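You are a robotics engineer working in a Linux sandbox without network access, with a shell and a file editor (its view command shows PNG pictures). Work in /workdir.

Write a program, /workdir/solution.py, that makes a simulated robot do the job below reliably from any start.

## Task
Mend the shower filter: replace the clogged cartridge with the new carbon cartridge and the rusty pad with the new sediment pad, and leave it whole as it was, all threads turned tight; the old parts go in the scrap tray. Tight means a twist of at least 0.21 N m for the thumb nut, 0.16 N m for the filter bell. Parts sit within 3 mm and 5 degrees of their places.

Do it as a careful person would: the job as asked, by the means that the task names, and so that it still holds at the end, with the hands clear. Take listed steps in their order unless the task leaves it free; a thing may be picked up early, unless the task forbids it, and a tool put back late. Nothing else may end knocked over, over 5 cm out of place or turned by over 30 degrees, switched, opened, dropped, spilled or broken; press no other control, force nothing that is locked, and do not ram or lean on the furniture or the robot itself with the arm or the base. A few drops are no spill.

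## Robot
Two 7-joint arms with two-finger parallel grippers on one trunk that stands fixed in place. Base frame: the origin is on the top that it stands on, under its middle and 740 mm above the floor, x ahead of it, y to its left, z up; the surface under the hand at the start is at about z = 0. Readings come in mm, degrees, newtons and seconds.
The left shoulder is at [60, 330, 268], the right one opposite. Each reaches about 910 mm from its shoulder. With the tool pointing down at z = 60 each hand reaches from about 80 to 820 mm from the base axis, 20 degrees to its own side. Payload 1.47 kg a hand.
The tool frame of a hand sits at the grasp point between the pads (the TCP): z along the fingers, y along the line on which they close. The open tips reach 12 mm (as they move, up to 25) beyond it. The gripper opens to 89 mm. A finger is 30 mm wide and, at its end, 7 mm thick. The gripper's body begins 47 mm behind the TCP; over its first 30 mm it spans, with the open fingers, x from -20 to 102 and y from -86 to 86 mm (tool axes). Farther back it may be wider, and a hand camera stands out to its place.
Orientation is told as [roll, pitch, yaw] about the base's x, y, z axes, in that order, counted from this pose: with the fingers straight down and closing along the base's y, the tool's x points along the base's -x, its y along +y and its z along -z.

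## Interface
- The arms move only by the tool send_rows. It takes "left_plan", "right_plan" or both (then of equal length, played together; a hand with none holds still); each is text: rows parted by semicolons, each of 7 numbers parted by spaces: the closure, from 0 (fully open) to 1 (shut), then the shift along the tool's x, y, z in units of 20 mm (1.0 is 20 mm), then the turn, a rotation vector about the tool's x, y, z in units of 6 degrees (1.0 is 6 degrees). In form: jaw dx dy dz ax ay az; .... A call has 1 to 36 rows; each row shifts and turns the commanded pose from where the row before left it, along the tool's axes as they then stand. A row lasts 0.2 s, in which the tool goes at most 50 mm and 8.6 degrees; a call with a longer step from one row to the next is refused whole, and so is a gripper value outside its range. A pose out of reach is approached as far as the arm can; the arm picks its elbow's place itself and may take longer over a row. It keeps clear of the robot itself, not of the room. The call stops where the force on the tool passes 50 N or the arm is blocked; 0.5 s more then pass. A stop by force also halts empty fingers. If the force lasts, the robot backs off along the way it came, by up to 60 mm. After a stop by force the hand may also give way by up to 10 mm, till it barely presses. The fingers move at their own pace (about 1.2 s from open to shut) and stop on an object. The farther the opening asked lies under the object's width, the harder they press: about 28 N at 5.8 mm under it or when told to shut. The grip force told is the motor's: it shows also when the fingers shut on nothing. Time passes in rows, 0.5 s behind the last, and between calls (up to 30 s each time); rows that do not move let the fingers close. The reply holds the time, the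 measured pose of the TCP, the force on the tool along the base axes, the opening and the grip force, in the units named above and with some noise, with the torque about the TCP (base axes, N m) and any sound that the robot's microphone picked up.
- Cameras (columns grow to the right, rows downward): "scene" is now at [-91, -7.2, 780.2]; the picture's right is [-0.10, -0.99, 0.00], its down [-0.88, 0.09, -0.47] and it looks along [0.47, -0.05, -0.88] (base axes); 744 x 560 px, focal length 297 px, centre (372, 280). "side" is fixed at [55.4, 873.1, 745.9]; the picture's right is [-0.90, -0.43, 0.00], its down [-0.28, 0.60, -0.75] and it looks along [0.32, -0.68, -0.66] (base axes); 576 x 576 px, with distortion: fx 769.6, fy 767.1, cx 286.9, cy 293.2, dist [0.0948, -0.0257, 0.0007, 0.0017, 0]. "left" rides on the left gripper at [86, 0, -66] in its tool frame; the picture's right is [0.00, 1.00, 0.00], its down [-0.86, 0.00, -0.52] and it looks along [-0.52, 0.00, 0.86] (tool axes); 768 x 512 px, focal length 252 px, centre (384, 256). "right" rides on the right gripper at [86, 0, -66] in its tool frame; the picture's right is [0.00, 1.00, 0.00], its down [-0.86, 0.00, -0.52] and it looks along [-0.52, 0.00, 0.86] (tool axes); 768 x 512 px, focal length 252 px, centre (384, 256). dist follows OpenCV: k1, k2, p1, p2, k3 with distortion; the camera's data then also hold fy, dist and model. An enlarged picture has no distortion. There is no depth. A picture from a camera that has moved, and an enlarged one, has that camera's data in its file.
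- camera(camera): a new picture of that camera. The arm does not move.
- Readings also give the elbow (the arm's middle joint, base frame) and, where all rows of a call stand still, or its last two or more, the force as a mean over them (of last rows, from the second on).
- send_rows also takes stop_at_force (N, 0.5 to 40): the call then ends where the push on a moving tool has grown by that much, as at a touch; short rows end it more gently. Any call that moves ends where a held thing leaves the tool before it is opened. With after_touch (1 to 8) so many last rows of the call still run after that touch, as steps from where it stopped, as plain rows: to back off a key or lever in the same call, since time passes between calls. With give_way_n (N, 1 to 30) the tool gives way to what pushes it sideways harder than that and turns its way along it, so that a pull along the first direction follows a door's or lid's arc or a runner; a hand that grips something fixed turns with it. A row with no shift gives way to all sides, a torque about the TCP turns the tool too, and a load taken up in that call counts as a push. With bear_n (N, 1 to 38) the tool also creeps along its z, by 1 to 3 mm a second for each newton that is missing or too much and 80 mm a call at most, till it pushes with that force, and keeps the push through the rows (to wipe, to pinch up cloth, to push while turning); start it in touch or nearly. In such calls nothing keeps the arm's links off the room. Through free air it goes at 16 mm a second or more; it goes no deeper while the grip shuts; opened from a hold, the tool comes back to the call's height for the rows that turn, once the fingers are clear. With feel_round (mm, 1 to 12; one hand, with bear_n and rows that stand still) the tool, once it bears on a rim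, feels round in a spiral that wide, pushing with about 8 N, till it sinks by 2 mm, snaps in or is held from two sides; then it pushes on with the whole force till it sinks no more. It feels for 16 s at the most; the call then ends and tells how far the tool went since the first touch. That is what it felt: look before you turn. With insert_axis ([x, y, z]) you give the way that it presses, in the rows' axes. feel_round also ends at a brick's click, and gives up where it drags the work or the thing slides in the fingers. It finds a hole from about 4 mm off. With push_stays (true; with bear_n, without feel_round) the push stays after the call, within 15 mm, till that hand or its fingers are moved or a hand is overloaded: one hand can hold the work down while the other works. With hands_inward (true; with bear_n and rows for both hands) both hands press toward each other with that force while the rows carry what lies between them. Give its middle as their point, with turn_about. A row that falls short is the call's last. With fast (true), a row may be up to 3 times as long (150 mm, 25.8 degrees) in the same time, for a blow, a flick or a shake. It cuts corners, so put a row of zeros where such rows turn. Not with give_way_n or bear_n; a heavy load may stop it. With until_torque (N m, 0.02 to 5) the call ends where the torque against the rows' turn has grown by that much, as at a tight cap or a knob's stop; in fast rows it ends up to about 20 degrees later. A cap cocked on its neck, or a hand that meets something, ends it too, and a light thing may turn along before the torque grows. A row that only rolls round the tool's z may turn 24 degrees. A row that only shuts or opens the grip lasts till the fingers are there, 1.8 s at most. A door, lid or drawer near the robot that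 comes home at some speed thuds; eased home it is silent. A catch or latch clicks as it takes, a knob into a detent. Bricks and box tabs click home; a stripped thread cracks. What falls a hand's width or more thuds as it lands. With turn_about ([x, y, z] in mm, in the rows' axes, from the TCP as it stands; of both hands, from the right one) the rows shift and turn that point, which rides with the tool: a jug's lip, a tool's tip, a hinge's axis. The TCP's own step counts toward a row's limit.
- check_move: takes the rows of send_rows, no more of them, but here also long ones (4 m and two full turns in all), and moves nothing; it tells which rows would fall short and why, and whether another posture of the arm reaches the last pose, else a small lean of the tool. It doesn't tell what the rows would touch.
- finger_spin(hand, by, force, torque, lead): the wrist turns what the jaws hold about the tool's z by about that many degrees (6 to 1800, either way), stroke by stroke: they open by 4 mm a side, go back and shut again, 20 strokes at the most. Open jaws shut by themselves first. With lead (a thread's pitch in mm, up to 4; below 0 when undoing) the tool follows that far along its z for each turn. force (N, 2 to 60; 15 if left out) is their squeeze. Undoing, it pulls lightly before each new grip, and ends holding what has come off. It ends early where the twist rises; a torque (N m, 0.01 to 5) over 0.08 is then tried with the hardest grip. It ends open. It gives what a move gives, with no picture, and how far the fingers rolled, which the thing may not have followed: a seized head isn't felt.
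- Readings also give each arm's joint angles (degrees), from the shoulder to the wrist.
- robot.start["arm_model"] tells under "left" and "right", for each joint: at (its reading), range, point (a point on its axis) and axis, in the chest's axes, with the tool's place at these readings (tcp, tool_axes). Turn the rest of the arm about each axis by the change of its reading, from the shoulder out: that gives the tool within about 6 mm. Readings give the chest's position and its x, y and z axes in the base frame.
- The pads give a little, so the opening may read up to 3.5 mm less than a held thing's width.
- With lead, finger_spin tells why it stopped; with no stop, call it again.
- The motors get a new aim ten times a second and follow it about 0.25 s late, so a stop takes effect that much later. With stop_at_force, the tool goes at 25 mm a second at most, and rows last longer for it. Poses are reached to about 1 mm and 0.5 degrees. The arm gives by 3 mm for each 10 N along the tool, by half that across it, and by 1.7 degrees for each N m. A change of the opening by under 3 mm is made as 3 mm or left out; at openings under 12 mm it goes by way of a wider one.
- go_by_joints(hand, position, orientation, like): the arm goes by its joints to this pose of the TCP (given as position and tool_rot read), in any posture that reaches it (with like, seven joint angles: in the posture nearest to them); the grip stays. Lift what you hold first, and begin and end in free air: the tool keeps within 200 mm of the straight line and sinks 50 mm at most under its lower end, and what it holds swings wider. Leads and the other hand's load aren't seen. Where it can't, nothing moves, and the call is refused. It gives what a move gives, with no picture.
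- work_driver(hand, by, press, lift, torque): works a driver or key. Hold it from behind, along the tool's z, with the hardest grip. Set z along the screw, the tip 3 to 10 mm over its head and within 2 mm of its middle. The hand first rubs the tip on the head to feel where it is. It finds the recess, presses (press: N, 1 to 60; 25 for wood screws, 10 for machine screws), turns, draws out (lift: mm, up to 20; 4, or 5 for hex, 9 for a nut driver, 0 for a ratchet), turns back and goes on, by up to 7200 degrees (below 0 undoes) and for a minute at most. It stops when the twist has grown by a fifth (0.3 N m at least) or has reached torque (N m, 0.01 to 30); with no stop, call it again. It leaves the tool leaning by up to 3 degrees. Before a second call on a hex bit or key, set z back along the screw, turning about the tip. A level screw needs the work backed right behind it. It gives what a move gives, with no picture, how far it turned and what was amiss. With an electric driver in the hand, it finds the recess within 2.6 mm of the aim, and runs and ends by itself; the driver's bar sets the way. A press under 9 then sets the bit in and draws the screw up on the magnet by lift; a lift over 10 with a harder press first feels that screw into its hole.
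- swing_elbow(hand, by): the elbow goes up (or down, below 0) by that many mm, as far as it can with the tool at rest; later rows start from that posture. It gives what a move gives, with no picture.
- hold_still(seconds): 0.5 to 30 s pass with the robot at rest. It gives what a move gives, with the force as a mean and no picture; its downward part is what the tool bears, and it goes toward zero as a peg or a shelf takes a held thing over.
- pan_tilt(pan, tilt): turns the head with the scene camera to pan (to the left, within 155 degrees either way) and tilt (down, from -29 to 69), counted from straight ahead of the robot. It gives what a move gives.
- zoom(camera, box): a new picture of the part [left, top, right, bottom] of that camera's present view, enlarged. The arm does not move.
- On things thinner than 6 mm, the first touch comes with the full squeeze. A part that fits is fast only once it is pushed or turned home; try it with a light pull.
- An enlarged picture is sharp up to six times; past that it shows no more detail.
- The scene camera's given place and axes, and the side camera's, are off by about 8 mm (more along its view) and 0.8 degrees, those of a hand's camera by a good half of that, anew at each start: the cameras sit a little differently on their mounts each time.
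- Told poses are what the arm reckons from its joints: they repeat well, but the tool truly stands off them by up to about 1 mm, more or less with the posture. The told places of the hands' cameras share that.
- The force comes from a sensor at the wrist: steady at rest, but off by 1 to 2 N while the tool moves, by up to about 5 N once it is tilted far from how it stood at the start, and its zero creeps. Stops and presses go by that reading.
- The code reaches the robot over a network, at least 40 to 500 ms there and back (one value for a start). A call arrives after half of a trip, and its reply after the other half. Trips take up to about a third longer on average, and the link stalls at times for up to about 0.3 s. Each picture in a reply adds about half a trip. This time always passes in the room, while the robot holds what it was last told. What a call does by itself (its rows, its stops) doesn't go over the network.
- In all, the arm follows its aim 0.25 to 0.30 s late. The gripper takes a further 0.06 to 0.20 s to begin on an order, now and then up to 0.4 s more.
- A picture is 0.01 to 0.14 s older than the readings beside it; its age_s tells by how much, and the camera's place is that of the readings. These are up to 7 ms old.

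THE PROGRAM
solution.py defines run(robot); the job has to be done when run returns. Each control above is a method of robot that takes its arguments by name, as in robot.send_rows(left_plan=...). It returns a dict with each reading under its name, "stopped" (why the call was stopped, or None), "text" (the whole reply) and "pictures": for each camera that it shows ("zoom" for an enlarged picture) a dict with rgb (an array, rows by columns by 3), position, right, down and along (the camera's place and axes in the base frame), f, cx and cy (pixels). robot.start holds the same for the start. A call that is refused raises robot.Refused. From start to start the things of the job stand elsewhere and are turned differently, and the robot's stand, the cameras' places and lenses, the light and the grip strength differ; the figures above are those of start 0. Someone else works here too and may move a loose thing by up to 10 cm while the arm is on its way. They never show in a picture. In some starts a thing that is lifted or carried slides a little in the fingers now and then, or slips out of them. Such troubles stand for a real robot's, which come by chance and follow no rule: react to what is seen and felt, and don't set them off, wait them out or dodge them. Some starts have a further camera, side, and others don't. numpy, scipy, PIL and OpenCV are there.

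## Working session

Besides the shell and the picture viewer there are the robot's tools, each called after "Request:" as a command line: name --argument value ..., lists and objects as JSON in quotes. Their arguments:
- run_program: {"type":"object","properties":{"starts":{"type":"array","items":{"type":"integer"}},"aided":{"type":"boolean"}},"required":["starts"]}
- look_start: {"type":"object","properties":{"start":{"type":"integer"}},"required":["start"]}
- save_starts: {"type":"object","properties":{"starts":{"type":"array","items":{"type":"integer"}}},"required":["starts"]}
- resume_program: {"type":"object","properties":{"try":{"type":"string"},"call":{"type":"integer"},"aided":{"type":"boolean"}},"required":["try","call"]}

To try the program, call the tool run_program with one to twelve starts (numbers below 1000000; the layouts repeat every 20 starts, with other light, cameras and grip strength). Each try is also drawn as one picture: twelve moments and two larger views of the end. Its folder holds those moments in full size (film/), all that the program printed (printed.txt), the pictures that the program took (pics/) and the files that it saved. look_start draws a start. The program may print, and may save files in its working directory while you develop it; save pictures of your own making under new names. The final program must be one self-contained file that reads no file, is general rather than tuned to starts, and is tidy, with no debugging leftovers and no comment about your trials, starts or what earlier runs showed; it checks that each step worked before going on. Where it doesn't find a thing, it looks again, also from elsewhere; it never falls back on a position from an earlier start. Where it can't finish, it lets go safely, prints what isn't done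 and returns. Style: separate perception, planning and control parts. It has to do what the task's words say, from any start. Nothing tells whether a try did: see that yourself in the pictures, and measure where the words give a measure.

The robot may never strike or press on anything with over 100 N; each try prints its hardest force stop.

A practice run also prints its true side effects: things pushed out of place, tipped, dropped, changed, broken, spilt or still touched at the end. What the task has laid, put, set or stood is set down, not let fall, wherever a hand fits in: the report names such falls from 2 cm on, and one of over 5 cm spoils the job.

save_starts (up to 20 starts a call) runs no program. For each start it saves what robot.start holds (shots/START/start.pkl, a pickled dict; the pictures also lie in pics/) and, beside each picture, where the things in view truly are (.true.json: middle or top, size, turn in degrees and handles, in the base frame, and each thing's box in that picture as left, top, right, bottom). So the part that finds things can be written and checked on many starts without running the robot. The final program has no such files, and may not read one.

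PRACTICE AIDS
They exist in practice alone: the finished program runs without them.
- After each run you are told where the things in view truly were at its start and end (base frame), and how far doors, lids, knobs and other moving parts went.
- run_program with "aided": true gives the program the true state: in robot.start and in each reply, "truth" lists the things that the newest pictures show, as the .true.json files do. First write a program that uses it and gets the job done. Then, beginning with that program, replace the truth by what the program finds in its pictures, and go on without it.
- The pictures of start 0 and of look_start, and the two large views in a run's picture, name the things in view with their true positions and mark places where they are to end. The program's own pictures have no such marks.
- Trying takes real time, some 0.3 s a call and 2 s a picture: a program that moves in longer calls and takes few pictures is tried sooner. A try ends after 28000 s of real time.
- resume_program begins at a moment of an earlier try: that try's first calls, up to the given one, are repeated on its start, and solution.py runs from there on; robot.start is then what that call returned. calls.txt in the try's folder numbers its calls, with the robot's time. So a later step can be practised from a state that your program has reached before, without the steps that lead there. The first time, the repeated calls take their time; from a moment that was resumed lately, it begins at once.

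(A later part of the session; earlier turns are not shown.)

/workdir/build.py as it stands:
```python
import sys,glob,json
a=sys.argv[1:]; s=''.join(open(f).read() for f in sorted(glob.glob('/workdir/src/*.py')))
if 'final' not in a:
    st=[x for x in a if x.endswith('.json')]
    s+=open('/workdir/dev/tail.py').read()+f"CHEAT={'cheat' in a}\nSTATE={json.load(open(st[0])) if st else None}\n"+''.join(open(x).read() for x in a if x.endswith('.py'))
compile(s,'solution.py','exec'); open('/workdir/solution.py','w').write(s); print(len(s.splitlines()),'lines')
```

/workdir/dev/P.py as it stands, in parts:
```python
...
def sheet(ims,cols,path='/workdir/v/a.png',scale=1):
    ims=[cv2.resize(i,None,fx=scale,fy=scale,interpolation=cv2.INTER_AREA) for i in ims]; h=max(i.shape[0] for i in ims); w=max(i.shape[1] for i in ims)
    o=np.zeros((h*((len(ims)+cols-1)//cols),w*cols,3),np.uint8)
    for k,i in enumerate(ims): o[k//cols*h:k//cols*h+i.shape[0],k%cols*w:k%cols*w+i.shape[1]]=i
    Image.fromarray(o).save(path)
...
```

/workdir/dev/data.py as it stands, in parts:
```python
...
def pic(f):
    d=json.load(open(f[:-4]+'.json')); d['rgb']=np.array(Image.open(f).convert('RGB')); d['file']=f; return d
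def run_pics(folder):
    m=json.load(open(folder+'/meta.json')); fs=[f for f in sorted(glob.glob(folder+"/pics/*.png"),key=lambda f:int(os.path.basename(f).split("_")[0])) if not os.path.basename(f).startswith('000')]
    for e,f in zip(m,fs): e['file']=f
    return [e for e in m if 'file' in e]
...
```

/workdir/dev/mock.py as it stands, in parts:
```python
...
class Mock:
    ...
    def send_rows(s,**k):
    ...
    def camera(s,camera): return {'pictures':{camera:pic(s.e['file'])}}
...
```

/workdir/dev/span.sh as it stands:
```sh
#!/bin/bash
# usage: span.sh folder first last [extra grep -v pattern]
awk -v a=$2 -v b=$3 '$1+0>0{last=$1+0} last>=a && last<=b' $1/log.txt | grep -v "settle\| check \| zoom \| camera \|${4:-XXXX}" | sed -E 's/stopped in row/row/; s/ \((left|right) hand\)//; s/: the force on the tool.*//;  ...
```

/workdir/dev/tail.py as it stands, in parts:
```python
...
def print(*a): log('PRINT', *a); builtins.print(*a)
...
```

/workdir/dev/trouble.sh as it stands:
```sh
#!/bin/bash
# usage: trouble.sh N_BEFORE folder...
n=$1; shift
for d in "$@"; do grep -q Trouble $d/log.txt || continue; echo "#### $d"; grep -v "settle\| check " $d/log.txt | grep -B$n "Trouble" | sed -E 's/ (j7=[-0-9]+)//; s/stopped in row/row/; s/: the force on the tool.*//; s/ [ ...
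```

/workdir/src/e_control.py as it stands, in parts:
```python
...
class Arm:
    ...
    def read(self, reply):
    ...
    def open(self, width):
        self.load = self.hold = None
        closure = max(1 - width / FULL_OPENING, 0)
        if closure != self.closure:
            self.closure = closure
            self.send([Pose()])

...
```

```bash
cd /workdir && cat runs/018_start122/printed.txt; dev/span.sh runs/018_start122 389 470 | cut -c1-220 | head -80; grep " check " runs/018_start122/log.txt | awk '$1>=389' | cut -c1-200 | head -20
```

```text
Trouble: the left arm cannot reach a place on the filter.
Trouble: the arm fell short.
Trouble: the arm fell short.
Trouble: the arm fell short.
Trouble: the arm fell short.
Trouble: the arm fell short.
Trouble: the arm fell short.
Giving up: the arm fell short.
Not done: the thumb nut is to go on the filter.
Not done: the filter bell is to go on the filter.
   PART new sediment pad ok sup 0.98 foot [171.1,-9.0,104.0] err [0.1,-1.0,-0.0] Ttilt 0 Tyaw 88.0
==== thumb nut -> on the filter (call 389)
392 open l p=[171.6,-7.5,173.7] r=[0.4,-0.1,80.1] F=[0.5,0.0,0.0] Tz=0.01 j7=-26 w=45.8  
393 travel/move l p=[171.6,-7.6,176.9] r=[0.3,-0.1,80.1] F=[0.7,-0.1,0.6] Tz=0.01 j7=-26 w=45.8  
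394 travel/move l p=[71.1,-108.8,177.4] r=[0.1,-0.1,65.0] F=[0.3,0.2,0.3] Tz=0.0 j7=-27 w=45.8  
395 travel/feel_to l p=[69.3,-110.0,73.0] r=[0.2,-0.1,65.0] F=[-0.1,0.2,0.3] Tz=0.01 j7=-26 w=45.8  
   PART thumb nut ok sup 1.00 foot [69.1,-110.4,-0.2] err [-0.9,-0.4,-0.2] Ttilt 0 Tyaw 42.0
401 feel_to l p=[69.3,-110.5,27.2] r=[0.1,0.0,64.5] F=[0.4,0.2,0.7] Tz=0.0 j7=-27 w=45.8  
402 grip l p=[69.4,-110.5,27.4] r=[0.1,0.0,64.5] F=[0.3,0.1,1.0] Tz=0.0 j7=-27 w=27.6  
403 rise/move l p=[69.1,-109.8,164.8] r=[0.1,0.0,64.5] F=[0.3,0.2,0.2] Tz=0.01 j7=-27 w=27.6  [('left hand out of reach, approached as far as the arm 
PRINT Trouble: the left arm cannot reach a place on the filter.
418 recover/get_clear/feel_to l p=[69.6,-109.9,164.4] r=[0.1,0.0,64.5] F=[0.4,0.5,0.0] Tz=0.01 j7=-27 w=27.6  [('left hand out of reach, approached as
PRINT Trouble: the arm fell short.
419 recover/get_clear/feel_to l p=[69.6,-109.9,164.4] r=[0.1,0.0,64.5] F=[0.5,0.6,-0.2] Tz=0.01 j7=-27 w=27.6  [('left hand out of reach, approached a
PRINT Trouble: the arm fell short.
420 recover/get_clear/feel_to l p=[69.6,-109.9,164.5] r=[0.1,0.0,64.5] F=[0.4,0.4,-0.3] Tz=0.01 j7=-27 w=27.6  [('left hand out of reach, approached a
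PRINT Trouble: the arm fell short.
421 recover/get_clear/feel_to l p=[69.6,-109.9,164.5] r=[0.1,0.0,64.5] F=[0.4,0.4,-0.2] Tz=0.01 j7=-27 w=27.6  [('left hand out of reach, approached a
PRINT Trouble: the arm fell short.
422 recover/get_clear/feel_to l p=[69.6,-109.9,164.4] r=[0.1,0.0,64.5] F=[0.4,0.4,-0.2] Tz=0.01 j7=-27 w=27.6  [('left hand out of reach, approached a
PRINT Trouble: the arm fell short.
423 recover/get_clear/feel_to l p=[69.6,-109.9,164.5] r=[0.1,0.0,64.5] F=[0.6,0.6,-0.1] Tz=0.01 j7=-27 w=27.6  [('left hand out of reach, approached a
PRINT Trouble: the arm fell short.
PRINT Giving up: the arm fell short.
424 let_go/get_clear/feel_to l p=[69.6,-109.9,164.5] r=[0.1,0.0,64.5] F=[0.5,0.6,0.1] Tz=0.01 j7=-27 w=27.6  [('left hand out of reach, approached as 
425 let_go/feel_to l p=[69.4,-110.6,27.4] r=[0.1,0.0,64.5] F=[0.5,0.6,0.8] Tz=0.0 j7=-27 w=27.6 STOP row 29
426 let_go/open l p=[69.4,-110.6,27.3] r=[0.1,0.0,64.5] F=[0.6,0.2,0.0] Tz=0.01 j7=-27 w=44.8  
427 let_go/rise/move l p=[69.5,-110.2,163.7] r=[0.1,0.1,64.6] F=[0.9,0.3,0.4] Tz=0.01 j7=-27 w=44.8  [('left hand out of reach, approached as far as t
PRINT Not done: the thumb nut is to go on the filter.
PRINT Not done: the filter bell is to go on the filter.
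END t 620.4 calls 427
404 check fit/carry/choose/can_follow/reaches row 1 (row 1: the arm would meet the other arm; short by 15.0 mm and 0.0 degrees; another posture of the arm r
405 check fit/carry/choose/can_follow/reaches row 1 (row 1: the arm would meet the other arm; short by 15.0 mm and 0.0 degrees; another posture of the arm r
406 check fit/carry/choose/can_follow/reaches row 1 (row 1: the arm would meet the other arm; short by 15.0 mm and 0.0 degrees; another posture of the arm r
407 check fit/carry/choose/can_follow/reaches row 1 (row 1: the arm would meet the other arm; short by 15.0 mm and 0.0 degrees; another posture of the arm r
408 check fit/carry/choose/can_follow/reaches row 1 (row 1: the arm would meet the other arm; short by 15.0 mm and 0.0 degrees; another posture of the arm r
409 check fit/carry/choose/can_follow/reaches row 1 (row 1: the arm would meet the other arm; short by 15.0 mm and 0.0 degrees; another posture of the arm r
410 check fit/carry/choose/can_follow/reaches row 1 (row 1: the arm would meet the other arm; short by 15.0 mm and 0.0 degrees; another posture of the arm r
411 check fit/carry/choose/can_follow/reaches row 1 (row 1: the arm would meet the other arm; short by 15.0 mm and 0.0 degrees; another posture of the arm r
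412 check fit/carry/choose/can_follow/reaches row 1 (row 1: the arm would meet the other arm; short by 15.0 mm and 0.0 degrees; another posture of the arm r
413 check fit/carry/choose/can_follow/reaches row 1 (row 1: the arm would meet the other arm; short by 15.0 mm and 0.0 degrees; another posture of the arm r
414 check fit/carry/choose/can_follow/reaches row 1 (row 1: the arm would meet the other arm; short by 15.0 mm and 0.0 degrees; another posture of the arm r
415 check fit/carry/choose/can_follow/reaches row 1 (row 1: the arm would meet the other arm; short by 15.0 mm and 0.0 degrees; another posture of the arm r
416 check fit/carry/choose/can_follow/reaches row 1 (row 1: the arm would meet the other arm; short by 15.0 mm and 0.0 degrees; another posture of the arm r
417 check fit/carry/choose/can_follow/reaches row 1 (row 1: the arm would meet the other arm; short by 15.0 mm and 0.0 degrees; another posture of the arm r
```

```bash
cd /workdir && dev/span.sh runs/018_start122 160 210 | cut -c1-200 | tail -22; grep -h "out of reach" runs/01[3-8]*/log.txt | cut -c1-150 | awk '{print $2,$4,$5,$6}' | sort | uniq -c | sort -rn | head -40; grep -h " check " runs/01[3-8]*/log.txt | sed -E 's/.*\(row [0-9]+: ([^;]*);.*/\1/' | sort | uniq -c | sort -rn | head
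```

```text
178 unscrew/pulls_free l p=[171.6,-7.3,150.4] r=[0.2,0.2,-119.4] F=[3.0,1.0,0.6] Tz=-0.01 j7=126 w=27.6 STOP row 3
179 unscrew/open l p=[170.8,-8.7,150.6] r=[0.3,0.2,-119.9] F=[0.3,-0.3,0.1] Tz=0.0 j7=125 w=45.8  
180 unscrew/roll_to/roll l p=[171.1,-8.3,150.4] r=[0.3,-0.1,-30.3] F=[0.5,-0.1,0.5] Tz=0.0 j7=-135 w=45.8  
184 unscrew/grip l p=[171.4,-7.5,150.1] r=[0.0,0.3,-30.0] F=[1.4,1.1,0.4] Tz=0.0 j7=-136 w=27.6  
185 unscrew/roll l p=[171.4,-7.3,151.2] r=[0.1,0.1,-120.0] F=[3.2,0.4,0.5] Tz=-0.02 j7=124 w=27.6  
186 unscrew/pulls_free l p=[171.2,-7.2,151.2] r=[0.0,0.1,-120.1] F=[1.7,0.5,0.0] Tz=0.02 j7=124 w=27.6 STOP row 3
187 unscrew/open l p=[171.0,-7.5,151.2] r=[0.0,0.1,-120.1] F=[0.5,0.3,0.3] Tz=0.0 j7=124 w=45.8  
188 unscrew/roll_to/roll l p=[171.1,-7.7,150.9] r=[0.2,0.1,-30.4] F=[0.2,-0.4,0.2] Tz=-0.02 j7=-136 w=45.8  
192 unscrew/grip l p=[171.1,-7.6,151.5] r=[0.0,-0.2,-30.2] F=[1.4,-0.3,0.4] Tz=-0.02 j7=-136 w=27.6  
193 unscrew/roll l p=[171.2,-8.0,152.3] r=[0.0,0.1,-120.3] F=[0.4,0.2,-0.1] Tz=-0.01 j7=123 w=27.6  
194 unscrew/pulls_free l p=[171.1,-8.1,158.3] r=[0.0,0.1,-120.3] F=[0.4,0.0,-0.2] Tz=-0.01 j7=123 w=27.6  
195 feel_to l p=[171.0,-7.7,179.4] r=[0.1,0.0,-120.3] F=[0.3,0.5,-0.7] Tz=-0.01 j7=123 w=27.6  
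197 set_down/carry/travel/move l p=[68.9,-110.1,179.9] r=[-0.1,-0.3,109.9] F=[0.5,0.4,0.3] Tz=0.0 j7=18 w=27.6  
   PART thumb nut ok sup 0.87 foot [69.0,-109.6,151.1] err [-0.0,-0.6,0.1] Ttilt 0 Tyaw 42.0
202 set_down/lower/feel_to l p=[69.6,-108.9,35.5] r=[0.0,-0.3,109.6] F=[0.4,0.6,0.0] Tz=0.0 j7=26 w=27.6  
203 set_down/lower/feel_to l p=[69.3,-109.7,28.2] r=[0.0,-0.3,109.6] F=[0.1,0.3,0.3] Tz=0.0 j7=27 w=27.6 STOP row 8
204 set_down/release/open l p=[69.3,-109.6,28.2] r=[0.0,-0.3,109.6] F=[-0.1,0.4,0.1] Tz=0.0 j7=27 w=45.8  
205 set_down/release/move l p=[69.3,-108.3,73.2] r=[0.0,-0.2,109.6] F=[0.2,0.4,0.0] Tz=0.01 j7=23 w=45.8  
206 set_down/release l p=[69.3,-108.8,73.2] r=[0.0,-0.3,109.6] F=[0.4,0.3,0.0] Tz=0.0 j7=23 w=45.8  
   PART thumb nut ok sup 1.00 foot [69.2,-110.4,-0.1] err [-0.8,-0.4,-0.1] Ttilt 0 Tyaw 42.0
==== rusty pad -> in the scrap tray (call 207)
210 open l p=[69.3,-108.8,73.2] r=[0.0,-0.3,109.6] F=[0.6,0.1,0.1] Tz=0.0 j7=23 w=66.8  
      3 recover/get_clear/feel_to l p=[69.6,-109.9,164.5] r=[0.1,0.0,64.5]
      3 recover/get_clear/feel_to l p=[69.6,-109.9,164.4] r=[0.1,0.0,64.5]
      1 let_go/rise/move l p=[69.5,-110.2,163.7] r=[0.1,0.1,64.6]
      1 let_go/get_clear/feel_to l p=[69.6,-109.9,164.5] r=[0.1,0.0,64.5]
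      1 fetch/settle l p=[136.1,188.2,32.3] r=[-11.2,2.6,138.5]
      1 fetch/rise/move l p=[69.1,-109.8,164.8] r=[0.1,0.0,64.5]
      1 begin/rise/move r p=[663.6,-329.9,398.5] r=[0.0,-0.1,-0.1]
      1 begin/rise/move r p=[663.1,-329.0,398.2] r=[-0.1,0.0,-0.1]
    332 the arm would meet the other arm
     79 the arm would meet the robot's body
     30 the arm is stretched
     30 joint 2, 4 at its end (1 is at the shoulder)
      2 joint 4 at its end (1 is at the shoulder)
      1 joint 1 at its end (1 is at the shoulder)
```

```bash
cd /workdir && for s in 124 127 133; do echo "== $s"; cat runs/018_start$s/printed.txt; done; dev/trouble.sh 10 runs/018_start124 runs/018_start133 | cut -c1-190
```

```text
== 124
Trouble: the left arm cannot reach the thumb nut.
Trouble: the mineral ring is not where it was expected.
Trouble: the right arm cannot reach the mineral ring.
The filter is mended and the old parts are in the scrap tray.
== 127
Trouble: the left arm cannot reach a place in the scrap tray.
Trouble: the right arm cannot reach its place.
Trouble: the new sediment pad caught on its way down.
The filter is mended and the old parts are in the scrap tray.
== 133
Trouble: the new sediment pad caught on its way down.
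The filter is mended and the old parts are in the scrap tray.
#### runs/018_start124
137 zoom set_down/carry/look_at_load/zoom
   PART filter bell ok sup 0.88 foot [180.0,420.0,149.7] freez 149.6 freetilt 0.6 tilt 0.1 col [-0.09,0.09,-0.55] err [0.1,0.1,-0.8] Ttilt 0 Tyaw -151.0
138 set_down/lower/feel_to t=181.0 l p=[181.3,419.8,147.4] r=[0.4,0.0,-115.4] F=[0.0,0.0,-1.0] Tz=0.01 w=33.1  
139 set_down/lower/feel_to t=182.2 l p=[181.1,419.9,146.7] r=[0.4,0.0,-115.4] F=[0.1,-0.1,0.2] Tz=0.01 w=33.1 STOP row 3 (left hand)
140 set_down/release/open t=183.5 l p=[181.2,419.9,146.6] r=[0.4,0.0,-115.4] F=[0.2,-0.1,0.1] Tz=0.01 w=50.9  
141 set_down/release/move t=184.6 l p=[181.2,419.0,191.7] r=[0.3,0.1,-115.4] F=[0.1,0.1,0.0] Tz=0.01 w=50.9  
142 set_down/release t=185.5 l p=[181.2,419.2,191.5] r=[0.3,0.0,-115.4] F=[-0.1,0.0,0.2] Tz=0.01 w=50.9  
143 zoom set_down/release/look_at/measure/zoom
   PART filter bell ok sup 0.84 foot [182.2,419.6,-0.0] freez 0.1 freetilt 0.4 tilt 0.0 col [-0.09,0.13,-0.0] err [0.2,-0.4,-0.5] Ttilt 0 Tyaw -150.0
==== thumb nut -> aside (call 143)
PRINT Trouble: the left arm cannot reach the thumb nut.
--
421 fit/release/move t=577.2 r p=[146.1,-22.2,135.6] r=[0.2,0.1,-70.0] F=[0.1,-0.2,-0.1] Tz=0.01 w=67.2  
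422 fit/release t=578.2 r p=[146.1,-22.5,135.1] r=[0.0,-0.1,-70.0] F=[0.0,-0.3,-0.3] Tz=0.01 w=67.2  
423 zoom fit/release/look_at/measure/zoom
   PART new carbon cartridge ok sup 0.83 foot [146.4,-21.7,46.0] freez 44.8 freetilt 1.8 tilt 0.0 col [-0.46,0.64,-0.78] err [0.4,0.3,-0.0] Ttilt 0 Tyaw -149.0
==== mineral ring -> on the filter (call 423)
426 fetch/travel/move t=580.3 r p=[145.9,-22.4,177.6] r=[0.1,0.0,-70.0] F=[0.1,0.3,0.0] Tz=0.02 w=67.2  
427 fetch/travel/move t=581.9 r p=[79.1,110.9,177.8] r=[0.0,-0.1,-59.9] F=[-0.3,-0.2,-0.1] Tz=0.01 w=67.2  
428 fetch/travel/feel_to t=587.0 r p=[79.6,109.8,70.3] r=[0.0,-0.1,-59.9] F=[0.0,0.0,-0.4] Tz=0.01 w=67.2  
429 zoom fetch/look_at/measure/zoom
   PART mineral ring NONE sup 0.10 foot [69.1,110.5,0.5] freez 0.5 freetilt 15.8 tilt 15.8 col [0.02,-0.08,-0.44] err [-20.9,-58.6,0.2] Ttilt 0 Tyaw -69.0
PRINT Trouble: the mineral ring is not where it was expected.
--
443 zoom recover/survey/search_part/measure/zoom
   PART rusty pad ok sup 0.99 foot [202.2,-171.0,3.2] freez 3.0 freetilt 0.6 tilt 0.0 col [0.28,-0.33,-0.19] err [0.2,1.0,-0.8] Ttilt 0 Tyaw -92.0
444 zoom recover/survey/search_part/measure/zoom
   PART clogged cartridge ok sup 0.96 foot [220.5,-225.8,4.4] freez 4.5 freetilt 0.1 tilt 0.0 col [0.02,-0.08,-0.22] err [0.5,1.2,0.4] Ttilt 0 Tyaw -152.0
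445 zoom recover/survey/search_part/measure/zoom
   PART mineral ring NONE sup 0.00 foot [67.8,94.2,0.5] freez 0.5 freetilt 14.0 tilt 14.0 col [-0.03,0.02,0.02] err [-25.3,-112.8,0.2] Ttilt 0 Tyaw -69.0
446 zoom recover/survey/search_part/measure/zoom
   PART mineral ring ok sup 0.99 foot [96.2,207.4,1.1] freez 1.0 freetilt 0.3 tilt 0.0 col [-0.52,0.14,0.11] err [1.2,0.4,1.1] Ttilt 0 Tyaw -69.0
   BOARD ok sup 0.98 p [195.0,185.0,-0.0] yaw 4.3 err [1.0,0.0,-0.0] Ttilt 0 Tyaw -86.0
==== mineral ring -> on the filter (call 446)
PRINT Trouble: the right arm cannot reach the mineral ring.
#### runs/018_start133
366 fetch/rise/move t=557.2 l p=[140.2,187.6,186.5] r=[-12.4,-7.9,138.0] F=[-0.2,-1.3,-0.3] Tz=-0.03 w=49.1  
368 fit/carry/travel/move t=558.3 l p=[140.4,187.0,189.9] r=[-12.4,-7.8,138.0] F=[-0.3,-0.9,0.0] Tz=-0.05 w=49.1  
369 fit/carry/travel/move t=560.0 l p=[115.7,94.8,189.5] r=[-0.1,-19.8,114.9] F=[-0.6,-1.1,0.5] Tz=-0.08 w=49.1  
370 zoom fit/carry/look_at_goal/zoom
   HEAD ok sup 0.99 p [130.0,66.2,0.1] top [129.7,66.1,128.1] yaw 101.7 tilt 0.14 err [-0.2,0.2,0.1] Ttilt 0 Tyaw -79.0
371 zoom fit/carry/look_at_load/zoom
   PART new sediment pad ok sup 0.94 foot [112.4,102.8,162.9] freez 162.5 freetilt 0.8 tilt 0.1 col [-0.09,0.13,0.06] err [-0.6,-0.2,-0.1] Ttilt 0 Tyaw -38.0
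372 fit/move t=561.8 l p=[133.7,58.5,189.3] r=[-0.2,-19.9,115.2] F=[-0.7,-1.4,0.3] Tz=-0.09 w=49.1  
373 fit/move t=562.9 l p=[132.5,58.0,162.9] r=[-0.1,-20.1,114.6] F=[-0.6,-1.2,0.5] Tz=-0.08 w=49.1  
375 fit/lower/feel_to t=566.2 l p=[132.9,57.6,138.7] r=[0.1,-19.7,115.1] F=[-0.4,-1.1,0.2] Tz=-0.07 w=49.1 STOP row 6 (left hand)
PRINT Trouble: the new sediment pad caught on its way down.
```

```bash
cd /workdir && dev/span.sh runs/018_start133 355 420 | cut -c1-170; grep -n "caught" runs/018_start127/log.txt
```

```text
   PART new sediment pad ok sup 1.00 foot [141.4,193.3,6.9] err [-0.3,0.2,-0.3] Ttilt 17 Tyaw -19.0
361 feel_to l p=[139.8,188.2,33.7] r=[-12.4,-7.8,138.1] F=[-0.7,-0.9,-0.1] Tz=-0.05 j7=20 w=66.8  
365 grip l p=[139.6,186.7,33.9] r=[-12.4,-7.8,138.0] F=[-0.5,-1.0,0.2] Tz=-0.04 j7=20 w=49.1  
366 rise/move l p=[140.2,187.6,186.5] r=[-12.4,-7.9,138.0] F=[-0.2,-1.3,-0.3] Tz=-0.03 j7=14 w=49.1  
368 fit/carry/travel/move l p=[140.4,187.0,189.9] r=[-12.4,-7.8,138.0] F=[-0.3,-0.9,0.0] Tz=-0.05 j7=14 w=49.1  
369 fit/carry/travel/move l p=[115.7,94.8,189.5] r=[-0.1,-19.8,114.9] F=[-0.6,-1.1,0.5] Tz=-0.08 j7=-0 w=49.1  
   HEAD ok sup 0.99 p [130.0,66.2,0.1] top [129.7,66.1,128.1] yaw 101.7 tilt 0.14 err [-0.2,0.2,0.1] Ttilt 0 Tyaw -79.0
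   PART new sediment pad ok sup 0.94 foot [112.4,102.8,162.9] err [-0.6,-0.2,-0.1] Ttilt 0 Tyaw -38.0
372 fit/move l p=[133.7,58.5,189.3] r=[-0.2,-19.9,115.2] F=[-0.7,-1.4,0.3] Tz=-0.09 j7=1 w=49.1  
373 fit/move l p=[132.5,58.0,162.9] r=[-0.1,-20.1,114.6] F=[-0.6,-1.2,0.5] Tz=-0.08 j7=1 w=49.1  
375 fit/lower/feel_to l p=[132.9,57.6,138.7] r=[0.1,-19.7,115.1] F=[-0.4,-1.1,0.2] Tz=-0.07 j7=2 w=49.1 STOP row 6
PRINT Trouble: the new sediment pad caught on its way down.
376 recover/get_clear/feel_to l p=[132.4,58.4,189.5] r=[0.1,-19.7,115.1] F=[-0.4,-1.1,0.0] Tz=-0.07 j7=1 w=49.1  
378 recover/survey/visit/travel/move l p=[218.4,-1.0,400.5] r=[0.0,-0.5,-0.3] F=[0.2,-0.6,-0.5] Tz=-0.02 j7=-116 w=49.1  
380 recover/survey/look l p=[219.5,-0.0,400.1] r=[-0.1,0.0,-0.3] F=[0.2,-0.7,-0.7] Tz=-0.01 j7=-116 w=49.1  
   FINDHEAD ok sup 0.98 p [129.6,66.2,-1.5] yaw 101.6 err [-0.4,0.2,-1.5] Ttilt 0 Tyaw -79.0
   TRAY ok sup 1.00 p [188.8,-123.9,0.0] yaw 75.0 err [-0.2,1.1,0.0] Ttilt 0 Tyaw -105.0
   PART filter bell ok sup 0.93 foot [348.4,-219.4,0.2] err [0.4,0.6,-0.3] Ttilt 0 Tyaw 95.0
   PART thumb nut ok sup 0.97 foot [241.0,100.7,-3.1] err [0.0,0.7,-3.1] Ttilt 0 Tyaw 118.0
   PART rusty pad ok sup 1.00 foot [179.3,-157.5,4.0] err [0.3,0.5,0.0] Ttilt 0 Tyaw -100.0
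   PART clogged cartridge ok sup 0.90 foot [198.5,-91.8,4.8] err [-0.5,0.2,0.8] Ttilt 0 Tyaw -121.0
==== new sediment pad -> on the filter (call 386)
388 fit/carry/travel/move l p=[136.9,96.8,189.6] r=[0.1,-20.0,75.1] F=[-1.0,-1.2,-0.3] Tz=-0.06 j7=-32 w=48.4  
   HEAD ok sup 0.92 p [130.1,66.3,-0.1] top [129.7,66.3,127.9] yaw 101.1 tilt 0.16 err [-0.1,0.3,-0.1] Ttilt 0 Tyaw -79.0
   PART new sediment pad ok sup 0.92 foot [139.0,105.6,163.3] err [-0.0,-0.4,0.3] Ttilt 0 Tyaw -73.0
391 fit/move l p=[127.5,57.2,189.8] r=[0.1,-20.1,75.1] F=[-0.8,-1.3,-0.4] Tz=-0.04 j7=-28 w=48.4  
392 fit/move l p=[127.4,57.5,162.4] r=[-0.6,-19.7,75.4] F=[-1.2,-1.0,-0.2] Tz=-0.07 j7=-26 w=48.4  
394 fit/lower/feel_to l p=[127.5,57.5,136.1] r=[0.1,-20.0,75.1] F=[-1.1,-1.2,-0.4] Tz=-0.07 j7=-25 w=48.4  
395 fit/lower/feel_to l p=[127.4,57.2,130.3] r=[-0.5,-20.1,75.3] F=[-0.7,-1.3,0.2] Tz=-0.06 j7=-24 w=48.4 STOP row 7
396 fit/release/open l p=[127.4,57.2,130.2] r=[-0.5,-20.1,75.3] F=[-0.8,-1.2,-0.2] Tz=-0.05 j7=-24 w=66.4  
397 fit/release/move l p=[127.4,58.5,175.2] r=[-0.6,-19.6,75.3] F=[-0.8,-1.3,-0.1] Tz=-0.05 j7=-27 w=66.4  
398 fit/release l p=[127.4,58.4,175.0] r=[-0.5,-19.8,75.3] F=[-0.9,-1.3,-0.2] Tz=-0.06 j7=-27 w=66.4  
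   PART new sediment pad ok sup 0.98 foot [130.1,66.1,104.0] err [0.1,0.1,0.0] Ttilt 0 Tyaw -73.0
==== thumb nut -> on the filter (call 399)
402 open l p=[127.4,58.4,175.0] r=[-0.5,-19.8,75.3] F=[-1.0,-1.3,-0.1] Tz=-0.07 j7=-27 w=45.6  
403 travel/move l p=[127.7,57.8,187.3] r=[-0.6,-19.7,75.3] F=[-1.2,-1.4,0.0] Tz=-0.08 j7=-28 w=45.6  
404 travel/move l p=[241.0,100.2,187.8] r=[-0.1,0.0,69.2] F=[0.3,-0.6,-0.3] Tz=-0.01 j7=-61 w=45.6  
405 travel/feel_to l p=[239.0,100.2,72.3] r=[0.3,0.0,69.2] F=[0.2,-0.6,-0.6] Tz=-0.02 j7=-60 w=45.6  
   PART thumb nut ok sup 1.00 foot [240.7,100.0,0.1] err [-0.3,0.0,0.1] Ttilt 0 Tyaw 118.0
414 feel_to l p=[240.1,99.7,27.3] r=[-0.3,0.2,69.2] F=[0.3,-0.8,-0.6] Tz=-0.01 j7=-60 w=45.6  
418 grip l p=[241.0,100.0,27.2] r=[-0.3,0.2,68.7] F=[0.5,-0.8,-0.8] Tz=-0.02 j7=-60 w=30.0  
419 rise/move l p=[241.2,100.2,180.9] r=[-0.3,0.2,68.7] F=[0.0,-0.7,-1.0] Tz=-0.02 j7=-62 w=30.0  
621:PRINT Trouble: the new sediment pad caught on its way down.
```

```bash
cd /workdir && cat dev/slides.py; python dev/slides.py 'runs/01[0-8]_*' 2>&1 | tail -40; grep -l "left the" runs/0*/log.txt
```

```text
exec(open('/workdir/dev/P.py').read())
for pat in sys.argv[1:]:
  for d in sorted(glob.glob(pat)):
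    out=[]
    for e in run_pics(d):
        for c in e.get('calls',[]):
            if c['fn']=='part' and 'look_at_load' in e['tag']:
                g,o=PL(c['guess']),PL(c['out'])
                if o is None: out.append(f"{e['n']} {c['part']} NONE"); continue
                dp=o.p-g.p; a=angle(o.axis,g.axis)
                if abs(dp[2])>2 or math.hypot(*dp[:2])>2.5 or a>2: out.append(f"{e['n']} {c['part'][-9:]} d{r1(dp)} a{a:.0f}")
    print(d[-12:],'; '.join(out))
/010_start12 
/010_start13 
s/010_start7 
s/010_start9 
Traceback (most recent call last):
  File "/workdir/dev/slides.py", line 5, in <module>
    for e in run_pics(d):
             ~~~~~~~~^^^
  File "/workdir/dev/data.py", line 6, in run_pics
    m=json.load(open(folder+'/meta.json')); fs=[f for f in sorted(glob.glob(folder+"/pics/*.png"),key=lambda f:int(os.path.basename(f).split("_")[0])) if not os.path.basename(f).startswith('000')]
                ~~~~^^^^^^^^^^^^^^^^^^^^^
FileNotFoundError: [Errno 2] No such file or directory: 'runs/011_start0/meta.json'
runs/017_start118/log.txt
runs/017_start119/log.txt
runs/017_start120/log.txt
runs/017_start121/log.txt
runs/018_start126/log.txt
runs/018_start129/log.txt
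runs/018_start130/log.txt
```

```bash
cd /workdir && python dev/slides.py 'runs/01[3468]_*' 2>&1 | tail -50; for s in 126 129 130; do echo == $s; grep -B4 -A3 -m1 "left the" runs/018_start$s/log.txt | cut -c1-230; done
```

```text
013_start100 272 eral ring d[-0.6, 1.6, -6.0] a0
013_start101 265 eral ring d[0.6, 1.8, -2.5] a0
013_start102 
013_start103 
013_start104 
013_start107 
014_start105 
014_start106 
014_start108 374 eral ring d[-0.1, 1.1, -1.2] a4
014_start109 
014_start110 
014_start111 
014_start112 
014_start113 358 cartridge d[-0.1, 1.1, -5.6] a0
014_start114 
014_start115 
014_start116 
014_start117 
Traceback (most recent call last):
  File "/workdir/dev/slides.py", line 5, in <module>
    for e in run_pics(d):
             ~~~~~~~~^^^
  File "/workdir/dev/data.py", line 6, in run_pics
    m=json.load(open(folder+'/meta.json')); fs=[f for f in sorted(glob.glob(folder+"/pics/*.png"),key=lambda f:int(os.path.basename(f).split("_")[0])) if not os.path.basename(f).startswith('000')]
                ~~~~^^^^^^^^^^^^^^^^^^^^^
FileNotFoundError: [Errno 2] No such file or directory: 'runs/016_start115/meta.json'
== 126
93 set_down/carry/travel/settle t=137.4 l p=[140.3,190.9,293.2] r=[-0.3,-0.1,140.2] F=[0.1,-0.9,-1.0] Tz=0.0 j7=24 w=33.2  
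94 set_down/carry/travel/settle t=138.6 l p=[140.5,190.0,292.8] r=[0.1,0.3,139.7] F=[-0.2,-0.8,-1.3] Tz=0.0 j7=24 w=33.2  
95 zoom set_down/carry/look_at_load/zoom
   PART filter bell ok sup 0.87 foot [139.7,189.9,151.9] freez 151.8 freetilt 0.6 tilt 0.5 col [-0.09,0.14,-0.09] err [0.6,0.4,-0.6] Ttilt 0 Tyaw 173.0 0.3s
96 set_down/lower/feel_to t=143.4 l p=[140.8,189.2,204.9] r=[-0.3,-0.1,139.7] F=[0.0,-0.8,0.2] Tz=0.01 j7=24 w=0.0 STOP stopped in row 19 (left hand): the held thing left the tool; the commanded pose is now the measured one 
PRINT Trouble: the filter bell left the fingers.
97 recover/get_clear/open t=145.1 l p=[140.9,189.2,204.6] r=[-0.3,-0.1,139.7] F=[0.0,-0.9,0.0] Tz=0.01 j7=24 w=44.3  
98 recover/survey/open t=146.9 l p=[140.9,189.2,204.5] r=[-0.3,-0.1,139.7] F=[0.0,-0.9,0.0] Tz=0.0 j7=24 w=88.7  
== 129
   TRAY ok sup 0.58 p [289.3,-79.6,-0.0] yaw 77.8 err [1.3,-0.6,-0.0] Ttilt 0 Tyaw -102.0
301 zoom set_down/carry/look_at_load/zoom
   PART clogged cartridge NONE sup 0.52 foot [298.9,-52.2,151.7] freez 151.7 freetilt 1.8 tilt 1.5 col [0.06,-0.11,-0.93] err [1.4,-10.3,14.7] Ttilt 0 Tyaw -135.0 0.2s
PRINT Trouble: the clogged cartridge cannot be made out in the fingers.
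303 recover/survey/visit/travel/move t=426.2 l p=[219.6,0.7,399.8] r=[-0.1,-0.1,-0.3] F=[-0.2,-0.3,0.2] Tz=0.01 j7=-121 w=28.0 STOP stopped in row 11 (left hand): the held thing left the tool; the commanded pose is now the measure
PRINT Trouble: the clogged cartridge left the fingers.
304 recover/get_clear/open t=427.6 l p=[219.7,0.7,399.8] r=[-0.1,0.0,-0.3] F=[-0.3,-0.5,0.2] Tz=0.01 j7=-121 w=44.4  [('heard', 'thud')]
305 recover/survey/open t=429.0 l p=[219.7,0.7,399.9] r=[-0.1,0.0,-0.3] F=[-0.3,-0.1,0.0] Tz=0.0 j7=-121 w=88.9  [('heard', 'thud')]
== 130
257 fetch/settle t=360.6 l p=[165.5,-15.8,134.4] r=[0.1,-0.1,109.3] F=[0.3,-0.1,0.0] Tz=-0.02 j7=0 w=66.6  
258 fetch/feel_to t=362.9 l p=[165.5,-15.4,89.6] r=[-0.4,0.0,109.3] F=[0.1,0.0,0.0] Tz=-0.01 j7=2 w=66.6  
259 fetch/settle t=363.9 l p=[165.6,-15.5,89.5] r=[0.1,-0.1,109.3] F=[0.1,-0.1,0.1] Tz=-0.01 j7=1 w=66.6  
260 fetch/grip t=365.8 l p=[165.6,-15.5,89.5] r=[0.1,-0.1,109.3] F=[-0.1,-0.1,0.5] Tz=-0.01 j7=1 w=49.0  
261 fetch/feel_to t=368.4 l p=[165.1,-15.7,141.6] r=[0.1,0.1,109.3] F=[0.2,0.1,0.1] Tz=-0.02 j7=-0 w=29.9 STOP stopped in row 11 (left hand): the held thing left the tool; the commanded pose is now the measured one 
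PRINT Trouble: the clogged cartridge left the fingers.
262 recover/get_clear/open t=369.8 l p=[165.1,-15.6,141.4] r=[0.1,0.1,109.3] F=[0.2,0.0,0.1] Tz=-0.02 j7=-0 w=43.9  
263 recover/get_clear/feel_to t=371.9 l p=[164.8,-15.5,177.2] r=[0.1,0.1,109.3] F=[0.2,0.0,-0.1] Tz=-0.02 j7=-1 w=43.9  
```

```bash
cd /workdir && cat dev/data.py; for d in runs/018_start*; do echo -n "${d##*_} head "; grep -m1 "FINDHEAD ok" $d/log.txt | sed -E 's/.* p (\[[^]]*\]).*/\1/' | tr '\n' ' '; grep -A2 "set_down/release t" $d/log.txt | grep "PART.*\(bell\|nut\|ring\)" | sed -E 's/ *PART [a-z]+ ([a-z]+) .* foot \[([-0-9]+)[.0-9]*,([-0-9]+).*/\1(\2,\3)/' | tr '\n' ' '; echo; done; python - <<'E'
exec(open('/workdir/dev/P.py').read())
ims=[]
for s in (122,124,126,127,131,133):
    es=[e for e in run_pics(f'runs/018_start{s}') if 'survey/look' in e['tag'] and e['hand']=='left']
    ims.append(pic(es[-1]['file'])['rgb'][...,:3])
sheet(ims,2,scale=0.9)
E
```

```text
import json,glob,os,numpy as np
from PIL import Image
def pic(f):
    d=json.load(open(f[:-4]+'.json')); d['rgb']=np.array(Image.open(f).convert('RGB')); d['file']=f; return d
def run_pics(folder):
    m=json.load(open(folder+'/meta.json')); fs=[f for f in sorted(glob.glob(folder+"/pics/*.png"),key=lambda f:int(os.path.basename(f).split("_")[0])) if not os.path.basename(f).startswith('000')]
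    for e,f in zip(m,fs): e['file']=f
    return [e for e in m if 'file' in e]
def proj(p,X):
    d=np.array(X,float)-p['position']
    return np.stack([p['cx']+p['f']*(d@p['right'])/(d@p['along']),p['cy']+p['f']*(d@p['down'])/(d@p['along'])],-1)
start122 head [172.1,-3.1,2.8] bell(69,168) nut(69,-110) ring(279,59) 
start123 head [208.0,68.9,8.9] bell(98,-112) nut(80,110) ring(300,160) 
start124 head [147.6,-25.6,-1.8] bell(182,419) nut(241,50) ring(79,110) 
start125 head [257.9,63.4,2.9] bell(100,128) nut(140,-41) ring(149,-130) 
start126 head [234.4,22.1,-8.3] 
start127 head [104.0,-111.4,-4.4] bell(450,-69) nut(171,8) ring(259,9) 
start128 head [181.4,-47.9,-8.0] bell(89,109) nut(300,-81) ring(130,-179) 
start129 head [231.3,131.7,2.6] bell(71,137) nut(171,-0) ring(141,-80) 
start130 head [171.3,-26.3,-7.0] bell(79,150) nut(250,69) ring(79,-109) 
start131 head [179.1,182.1,-1.4] bell(106,-106) nut(130,49) ring(300,170) 
start132 head [162.0,-34.2,4.5] bell(70,130) nut(69,-121) ring(300,-310) 
start133 head [128.6,74.1,4.9] bell(348,-220) nut(240,100) ring(220,430) 
```

View /workdir/v/a.png

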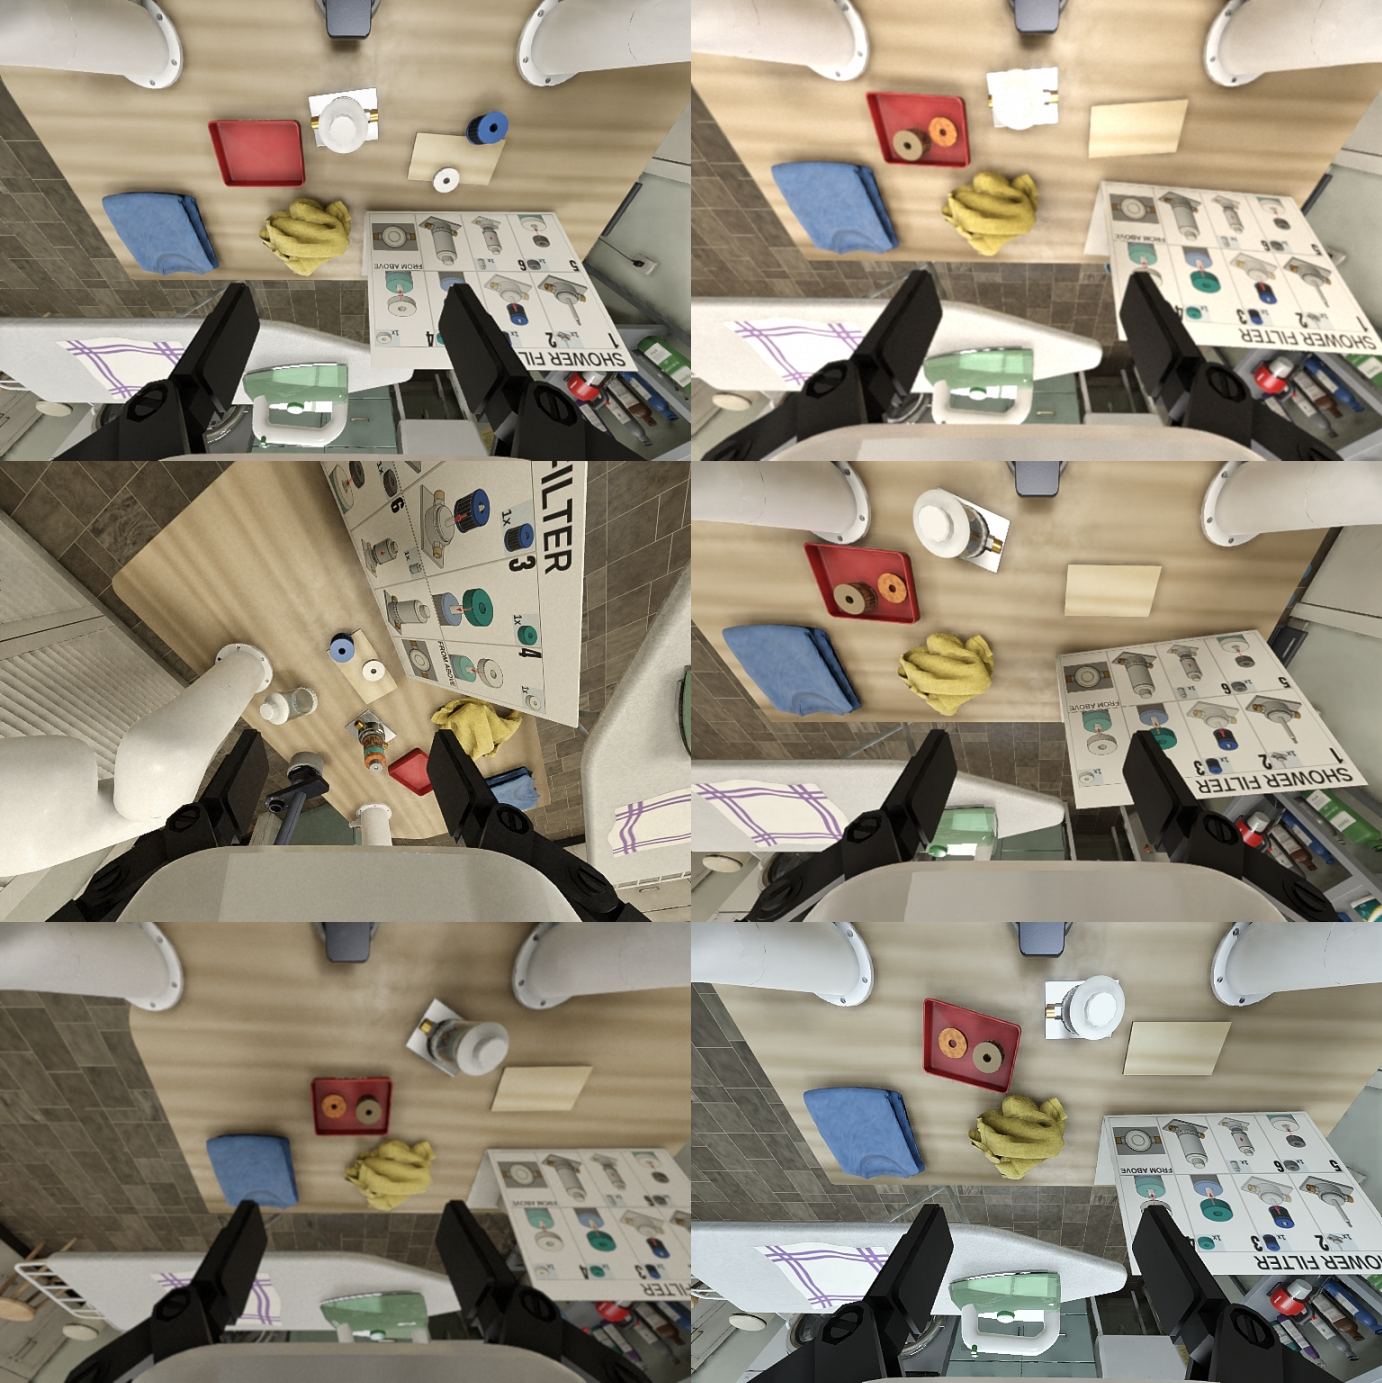

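```bash
cd /workdir && sed -n 94,99p runs/018_start126/calls.txt | cut -c1-200; cat > dev/x_kick.py <<'E'
def main(job, spy):
    j = 1 - (33.5 - 7) / 89
    r = spy.send_rows(left_plan=';'.join([f'{j:.3f} 0 0 0.25 0 0 0'] * 28), stop_at_force=4)
    r = spy.hold_still(seconds=2)
    r = spy.r.camera(camera='left')
    print([t for t in r['truth'] if 'bell' in t['name']])
E
python build.py dev/x_kick.py
```

```text
94 138.6 s send_rows
95 138.8 s zoom
96 143.4 s send_rows
97 145.1 s send_rows
98 146.9 s send_rows
99 147.1 s check_move
1627 lines
```

Request:
resume_program --try "018_start126" --call 95 --aided true

```text
start 126: the program ran to its end; ended at 146 s after 3 calls; force stops 0; side effects: none; picture: runs/019_start126/film.png
truly, at the start (base frame, mm): filter head middle [227.0, 20.0, 64.0], turned -76.0 degrees; new carbon cartridge middle [285.0, 270.0, 29.0], turned -166.0 degrees; mineral ring middle [227.0, 20.0, 96.0], turned -76.0 degrees; new sediment pad middle [315.0, 184.0, 14.0], turned 147.0 degrees; thumb nut middle [227.0, 20.0, 123.0], turned -76.0 degrees; filter bell middle [227.0, 20.0, 102.0], turned -76.0 degrees; clogged cartridge middle [227.0, 20.0, 67.0], turned -76.0 degrees; rusty pad middle [227.0, 20.0, 110.0], turned -76.0 degrees; scrap top [280.0, -193.0, 4.0], turned -74.0 degrees; scrap tray middle [280.0, -193.0, 15.0], turned -74.0 degrees; yellow t-shirt middle [470.0, -96.0, 28.0], its own corners (two of the hem, then the upper outer ends) [[407.0, -78.0, 2.0], [436.0, -165.0, 2.0], [466.0, -192.0, 1.0], [426.0, -14.0, 1.0]], the middle of its top edge [570.0, -117.0, 2.0], 20% lying open; shower filter leaflet middle [484.0, 327.0, 133.0], turned -94.0 degrees; spares board middle [295.0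, 192.0, 4.0], turned -86.0 degrees; folded blue t-shirt middle [467.0, -425.0, 31.0], turned -89.0 degrees; folded blue t-shirt middle [477.0, -421.0, 10.0], turned -91.0 degrees
truly, at the end (base frame, mm): filter head middle [227.0, 20.0, 64.0], turned -76.0 degrees; new carbon cartridge middle [285.0, 270.0, 29.0], turned -166.0 degrees; mineral ring middle [227.0, 20.0, 96.0], turned -76.0 degrees; new sediment pad middle [315.0, 184.0, 14.0], turned 147.0 degrees; thumb nut middle [227.0, 20.0, 123.0], turned -76.0 degrees; filter bell middle [138.0, 191.0, 66.0], turned 174.0 degrees; clogged cartridge middle [227.0, 20.0, 67.0], turned -76.0 degrees; rusty pad middle [227.0, 20.0, 110.0], turned -76.0 degrees; scrap top [280.0, -193.0, 4.0], turned -74.0 degrees; spares board middle [295.0, 192.0, 4.0], turned -86.0 degrees; shower filter leaflet middle [484.0, 327.0, 133.0], turned -94.0 degrees
[{'name': 'filter bell', 'centre': [138.0, 191.0, 66.0], 'size': [68.0, 66.0, 131.0], 'yaw': 174.0, 'tilt': 0, 'foot_top_z': [0.0, 131.0]}]
```

```bash
cd /workdir && cat runs/019_start126/log.txt | cut -c1-260; grep -n "^9[5-9] \|^10[0-9] " runs/018_start126/log.txt | cut -c1-120 | head; python - <<'E'
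exec(open('/workdir/dev/P.py').read())
for e in run_pics('runs/018_start126'):
    if 94<e['n']<130 and 'filter bell' in e['truth']: t=e['truth']['filter bell']; print(e['n'],t['centre'],t['tilt'])
E
```

```text
1  t=143.0 l p=[141.2,189.7,202.8] r=[0.0,0.2,139.7] F=[-0.2,-0.9,0.0] Tz=0.0 j7=24 w=26.4 STOP stopped in row 19 (left hand): the held thing left the tool; the commanded pose is now the measured one 
2  t=145.7 r p=[250.0,-600.0,440.0] r=[-0.1,0.1,150.2] F=[-0.6,-0.2,-0.2] Tz=0.0 j7=18 w=88.7  
PRINT [{'name': 'filter bell', 'centre': [138.0, 191.0, 66.0], 'size': [68.0, 66.0, 131.0], 'yaw': 174.0, 'tilt': 0, 'foot_top_z': [0.0, 131.0]}]
END t 145.7 calls 2
89:95 zoom set_down/carry/look_at_load/zoom
91:96 set_down/lower/feel_to t=143.4 l p=[140.8,189.2,204.9] r=[-0.3,-0.1,139.7] F=[0.0,-0.8,0.2] Tz=0.01 j7=24 w=0.0 ST
93:97 recover/get_clear/open t=145.1 l p=[140.9,189.2,204.6] r=[-0.3,-0.1,139.7] F=[0.0,-0.9,0.0] Tz=0.01 j7=24 w=44.3  
94:98 recover/survey/open t=146.9 l p=[140.9,189.2,204.5] r=[-0.3,-0.1,139.7] F=[0.0,-0.9,0.0] Tz=0.0 j7=24 w=88.7  
95:100 recover/survey/visit/travel/move t=151.4 l p=[219.2,0.5,400.9] r=[0.2,-0.1,0.0] F=[-0.1,-0.4,0.1] Tz=0.0 j7=-100 
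96:101 recover/survey/visit/travel/settle t=152.6 l p=[220.7,0.4,400.2] r=[0.1,-0.1,0.3] F=[0.1,-0.6,0.2] Tz=0.0 j7=-100
97:102 recover/survey/visit/travel/settle t=153.7 l p=[219.7,-0.6,400.0] r=[-0.5,0.4,-0.3] F=[0.1,-0.9,0.2] Tz=0.0 j7=-1
98:103 recover/survey/visit/travel/settle t=154.8 l p=[220.2,0.3,399.9] r=[0.1,-0.1,-0.2] F=[0.2,-0.6,0.1] Tz=0.01 j7=-1
99:104 recover/survey/look t=155.8 l p=[220.1,0.3,399.9] r=[0.1,-0.1,-0.3] F=[0.1,-0.7,0.0] Tz=0.01 j7=-101 w=88.7  
100:105 camera recover/survey/look
95 [139.0, 190.0, 218.0] 0
105 [126.0, 230.0, 73.0] 34
106 [126.0, 230.0, 73.0] 34
107 [126.0, 230.0, 73.0] 34
108 [126.0, 230.0, 73.0] 34
109 [126.0, 230.0, 73.0] 34
110 [126.0, 230.0, 73.0] 34
111 [126.0, 230.0, 73.0] 34
112 [126.0, 230.0, 73.0] 34
113 [126.0, 230.0, 73.0] 34
114 [126.0, 230.0, 73.0] 34
121 [126.0, 230.0, 73.0] 34
122 [126.0, 230.0, 73.0] 34
123 [126.0, 230.0, 73.0] 34
124 [126.0, 230.0, 73.0] 34
125 [126.0, 230.0, 73.0] 34
126 [126.0, 230.0, 73.0] 34
127 [126.0, 230.0, 73.0] 34
```

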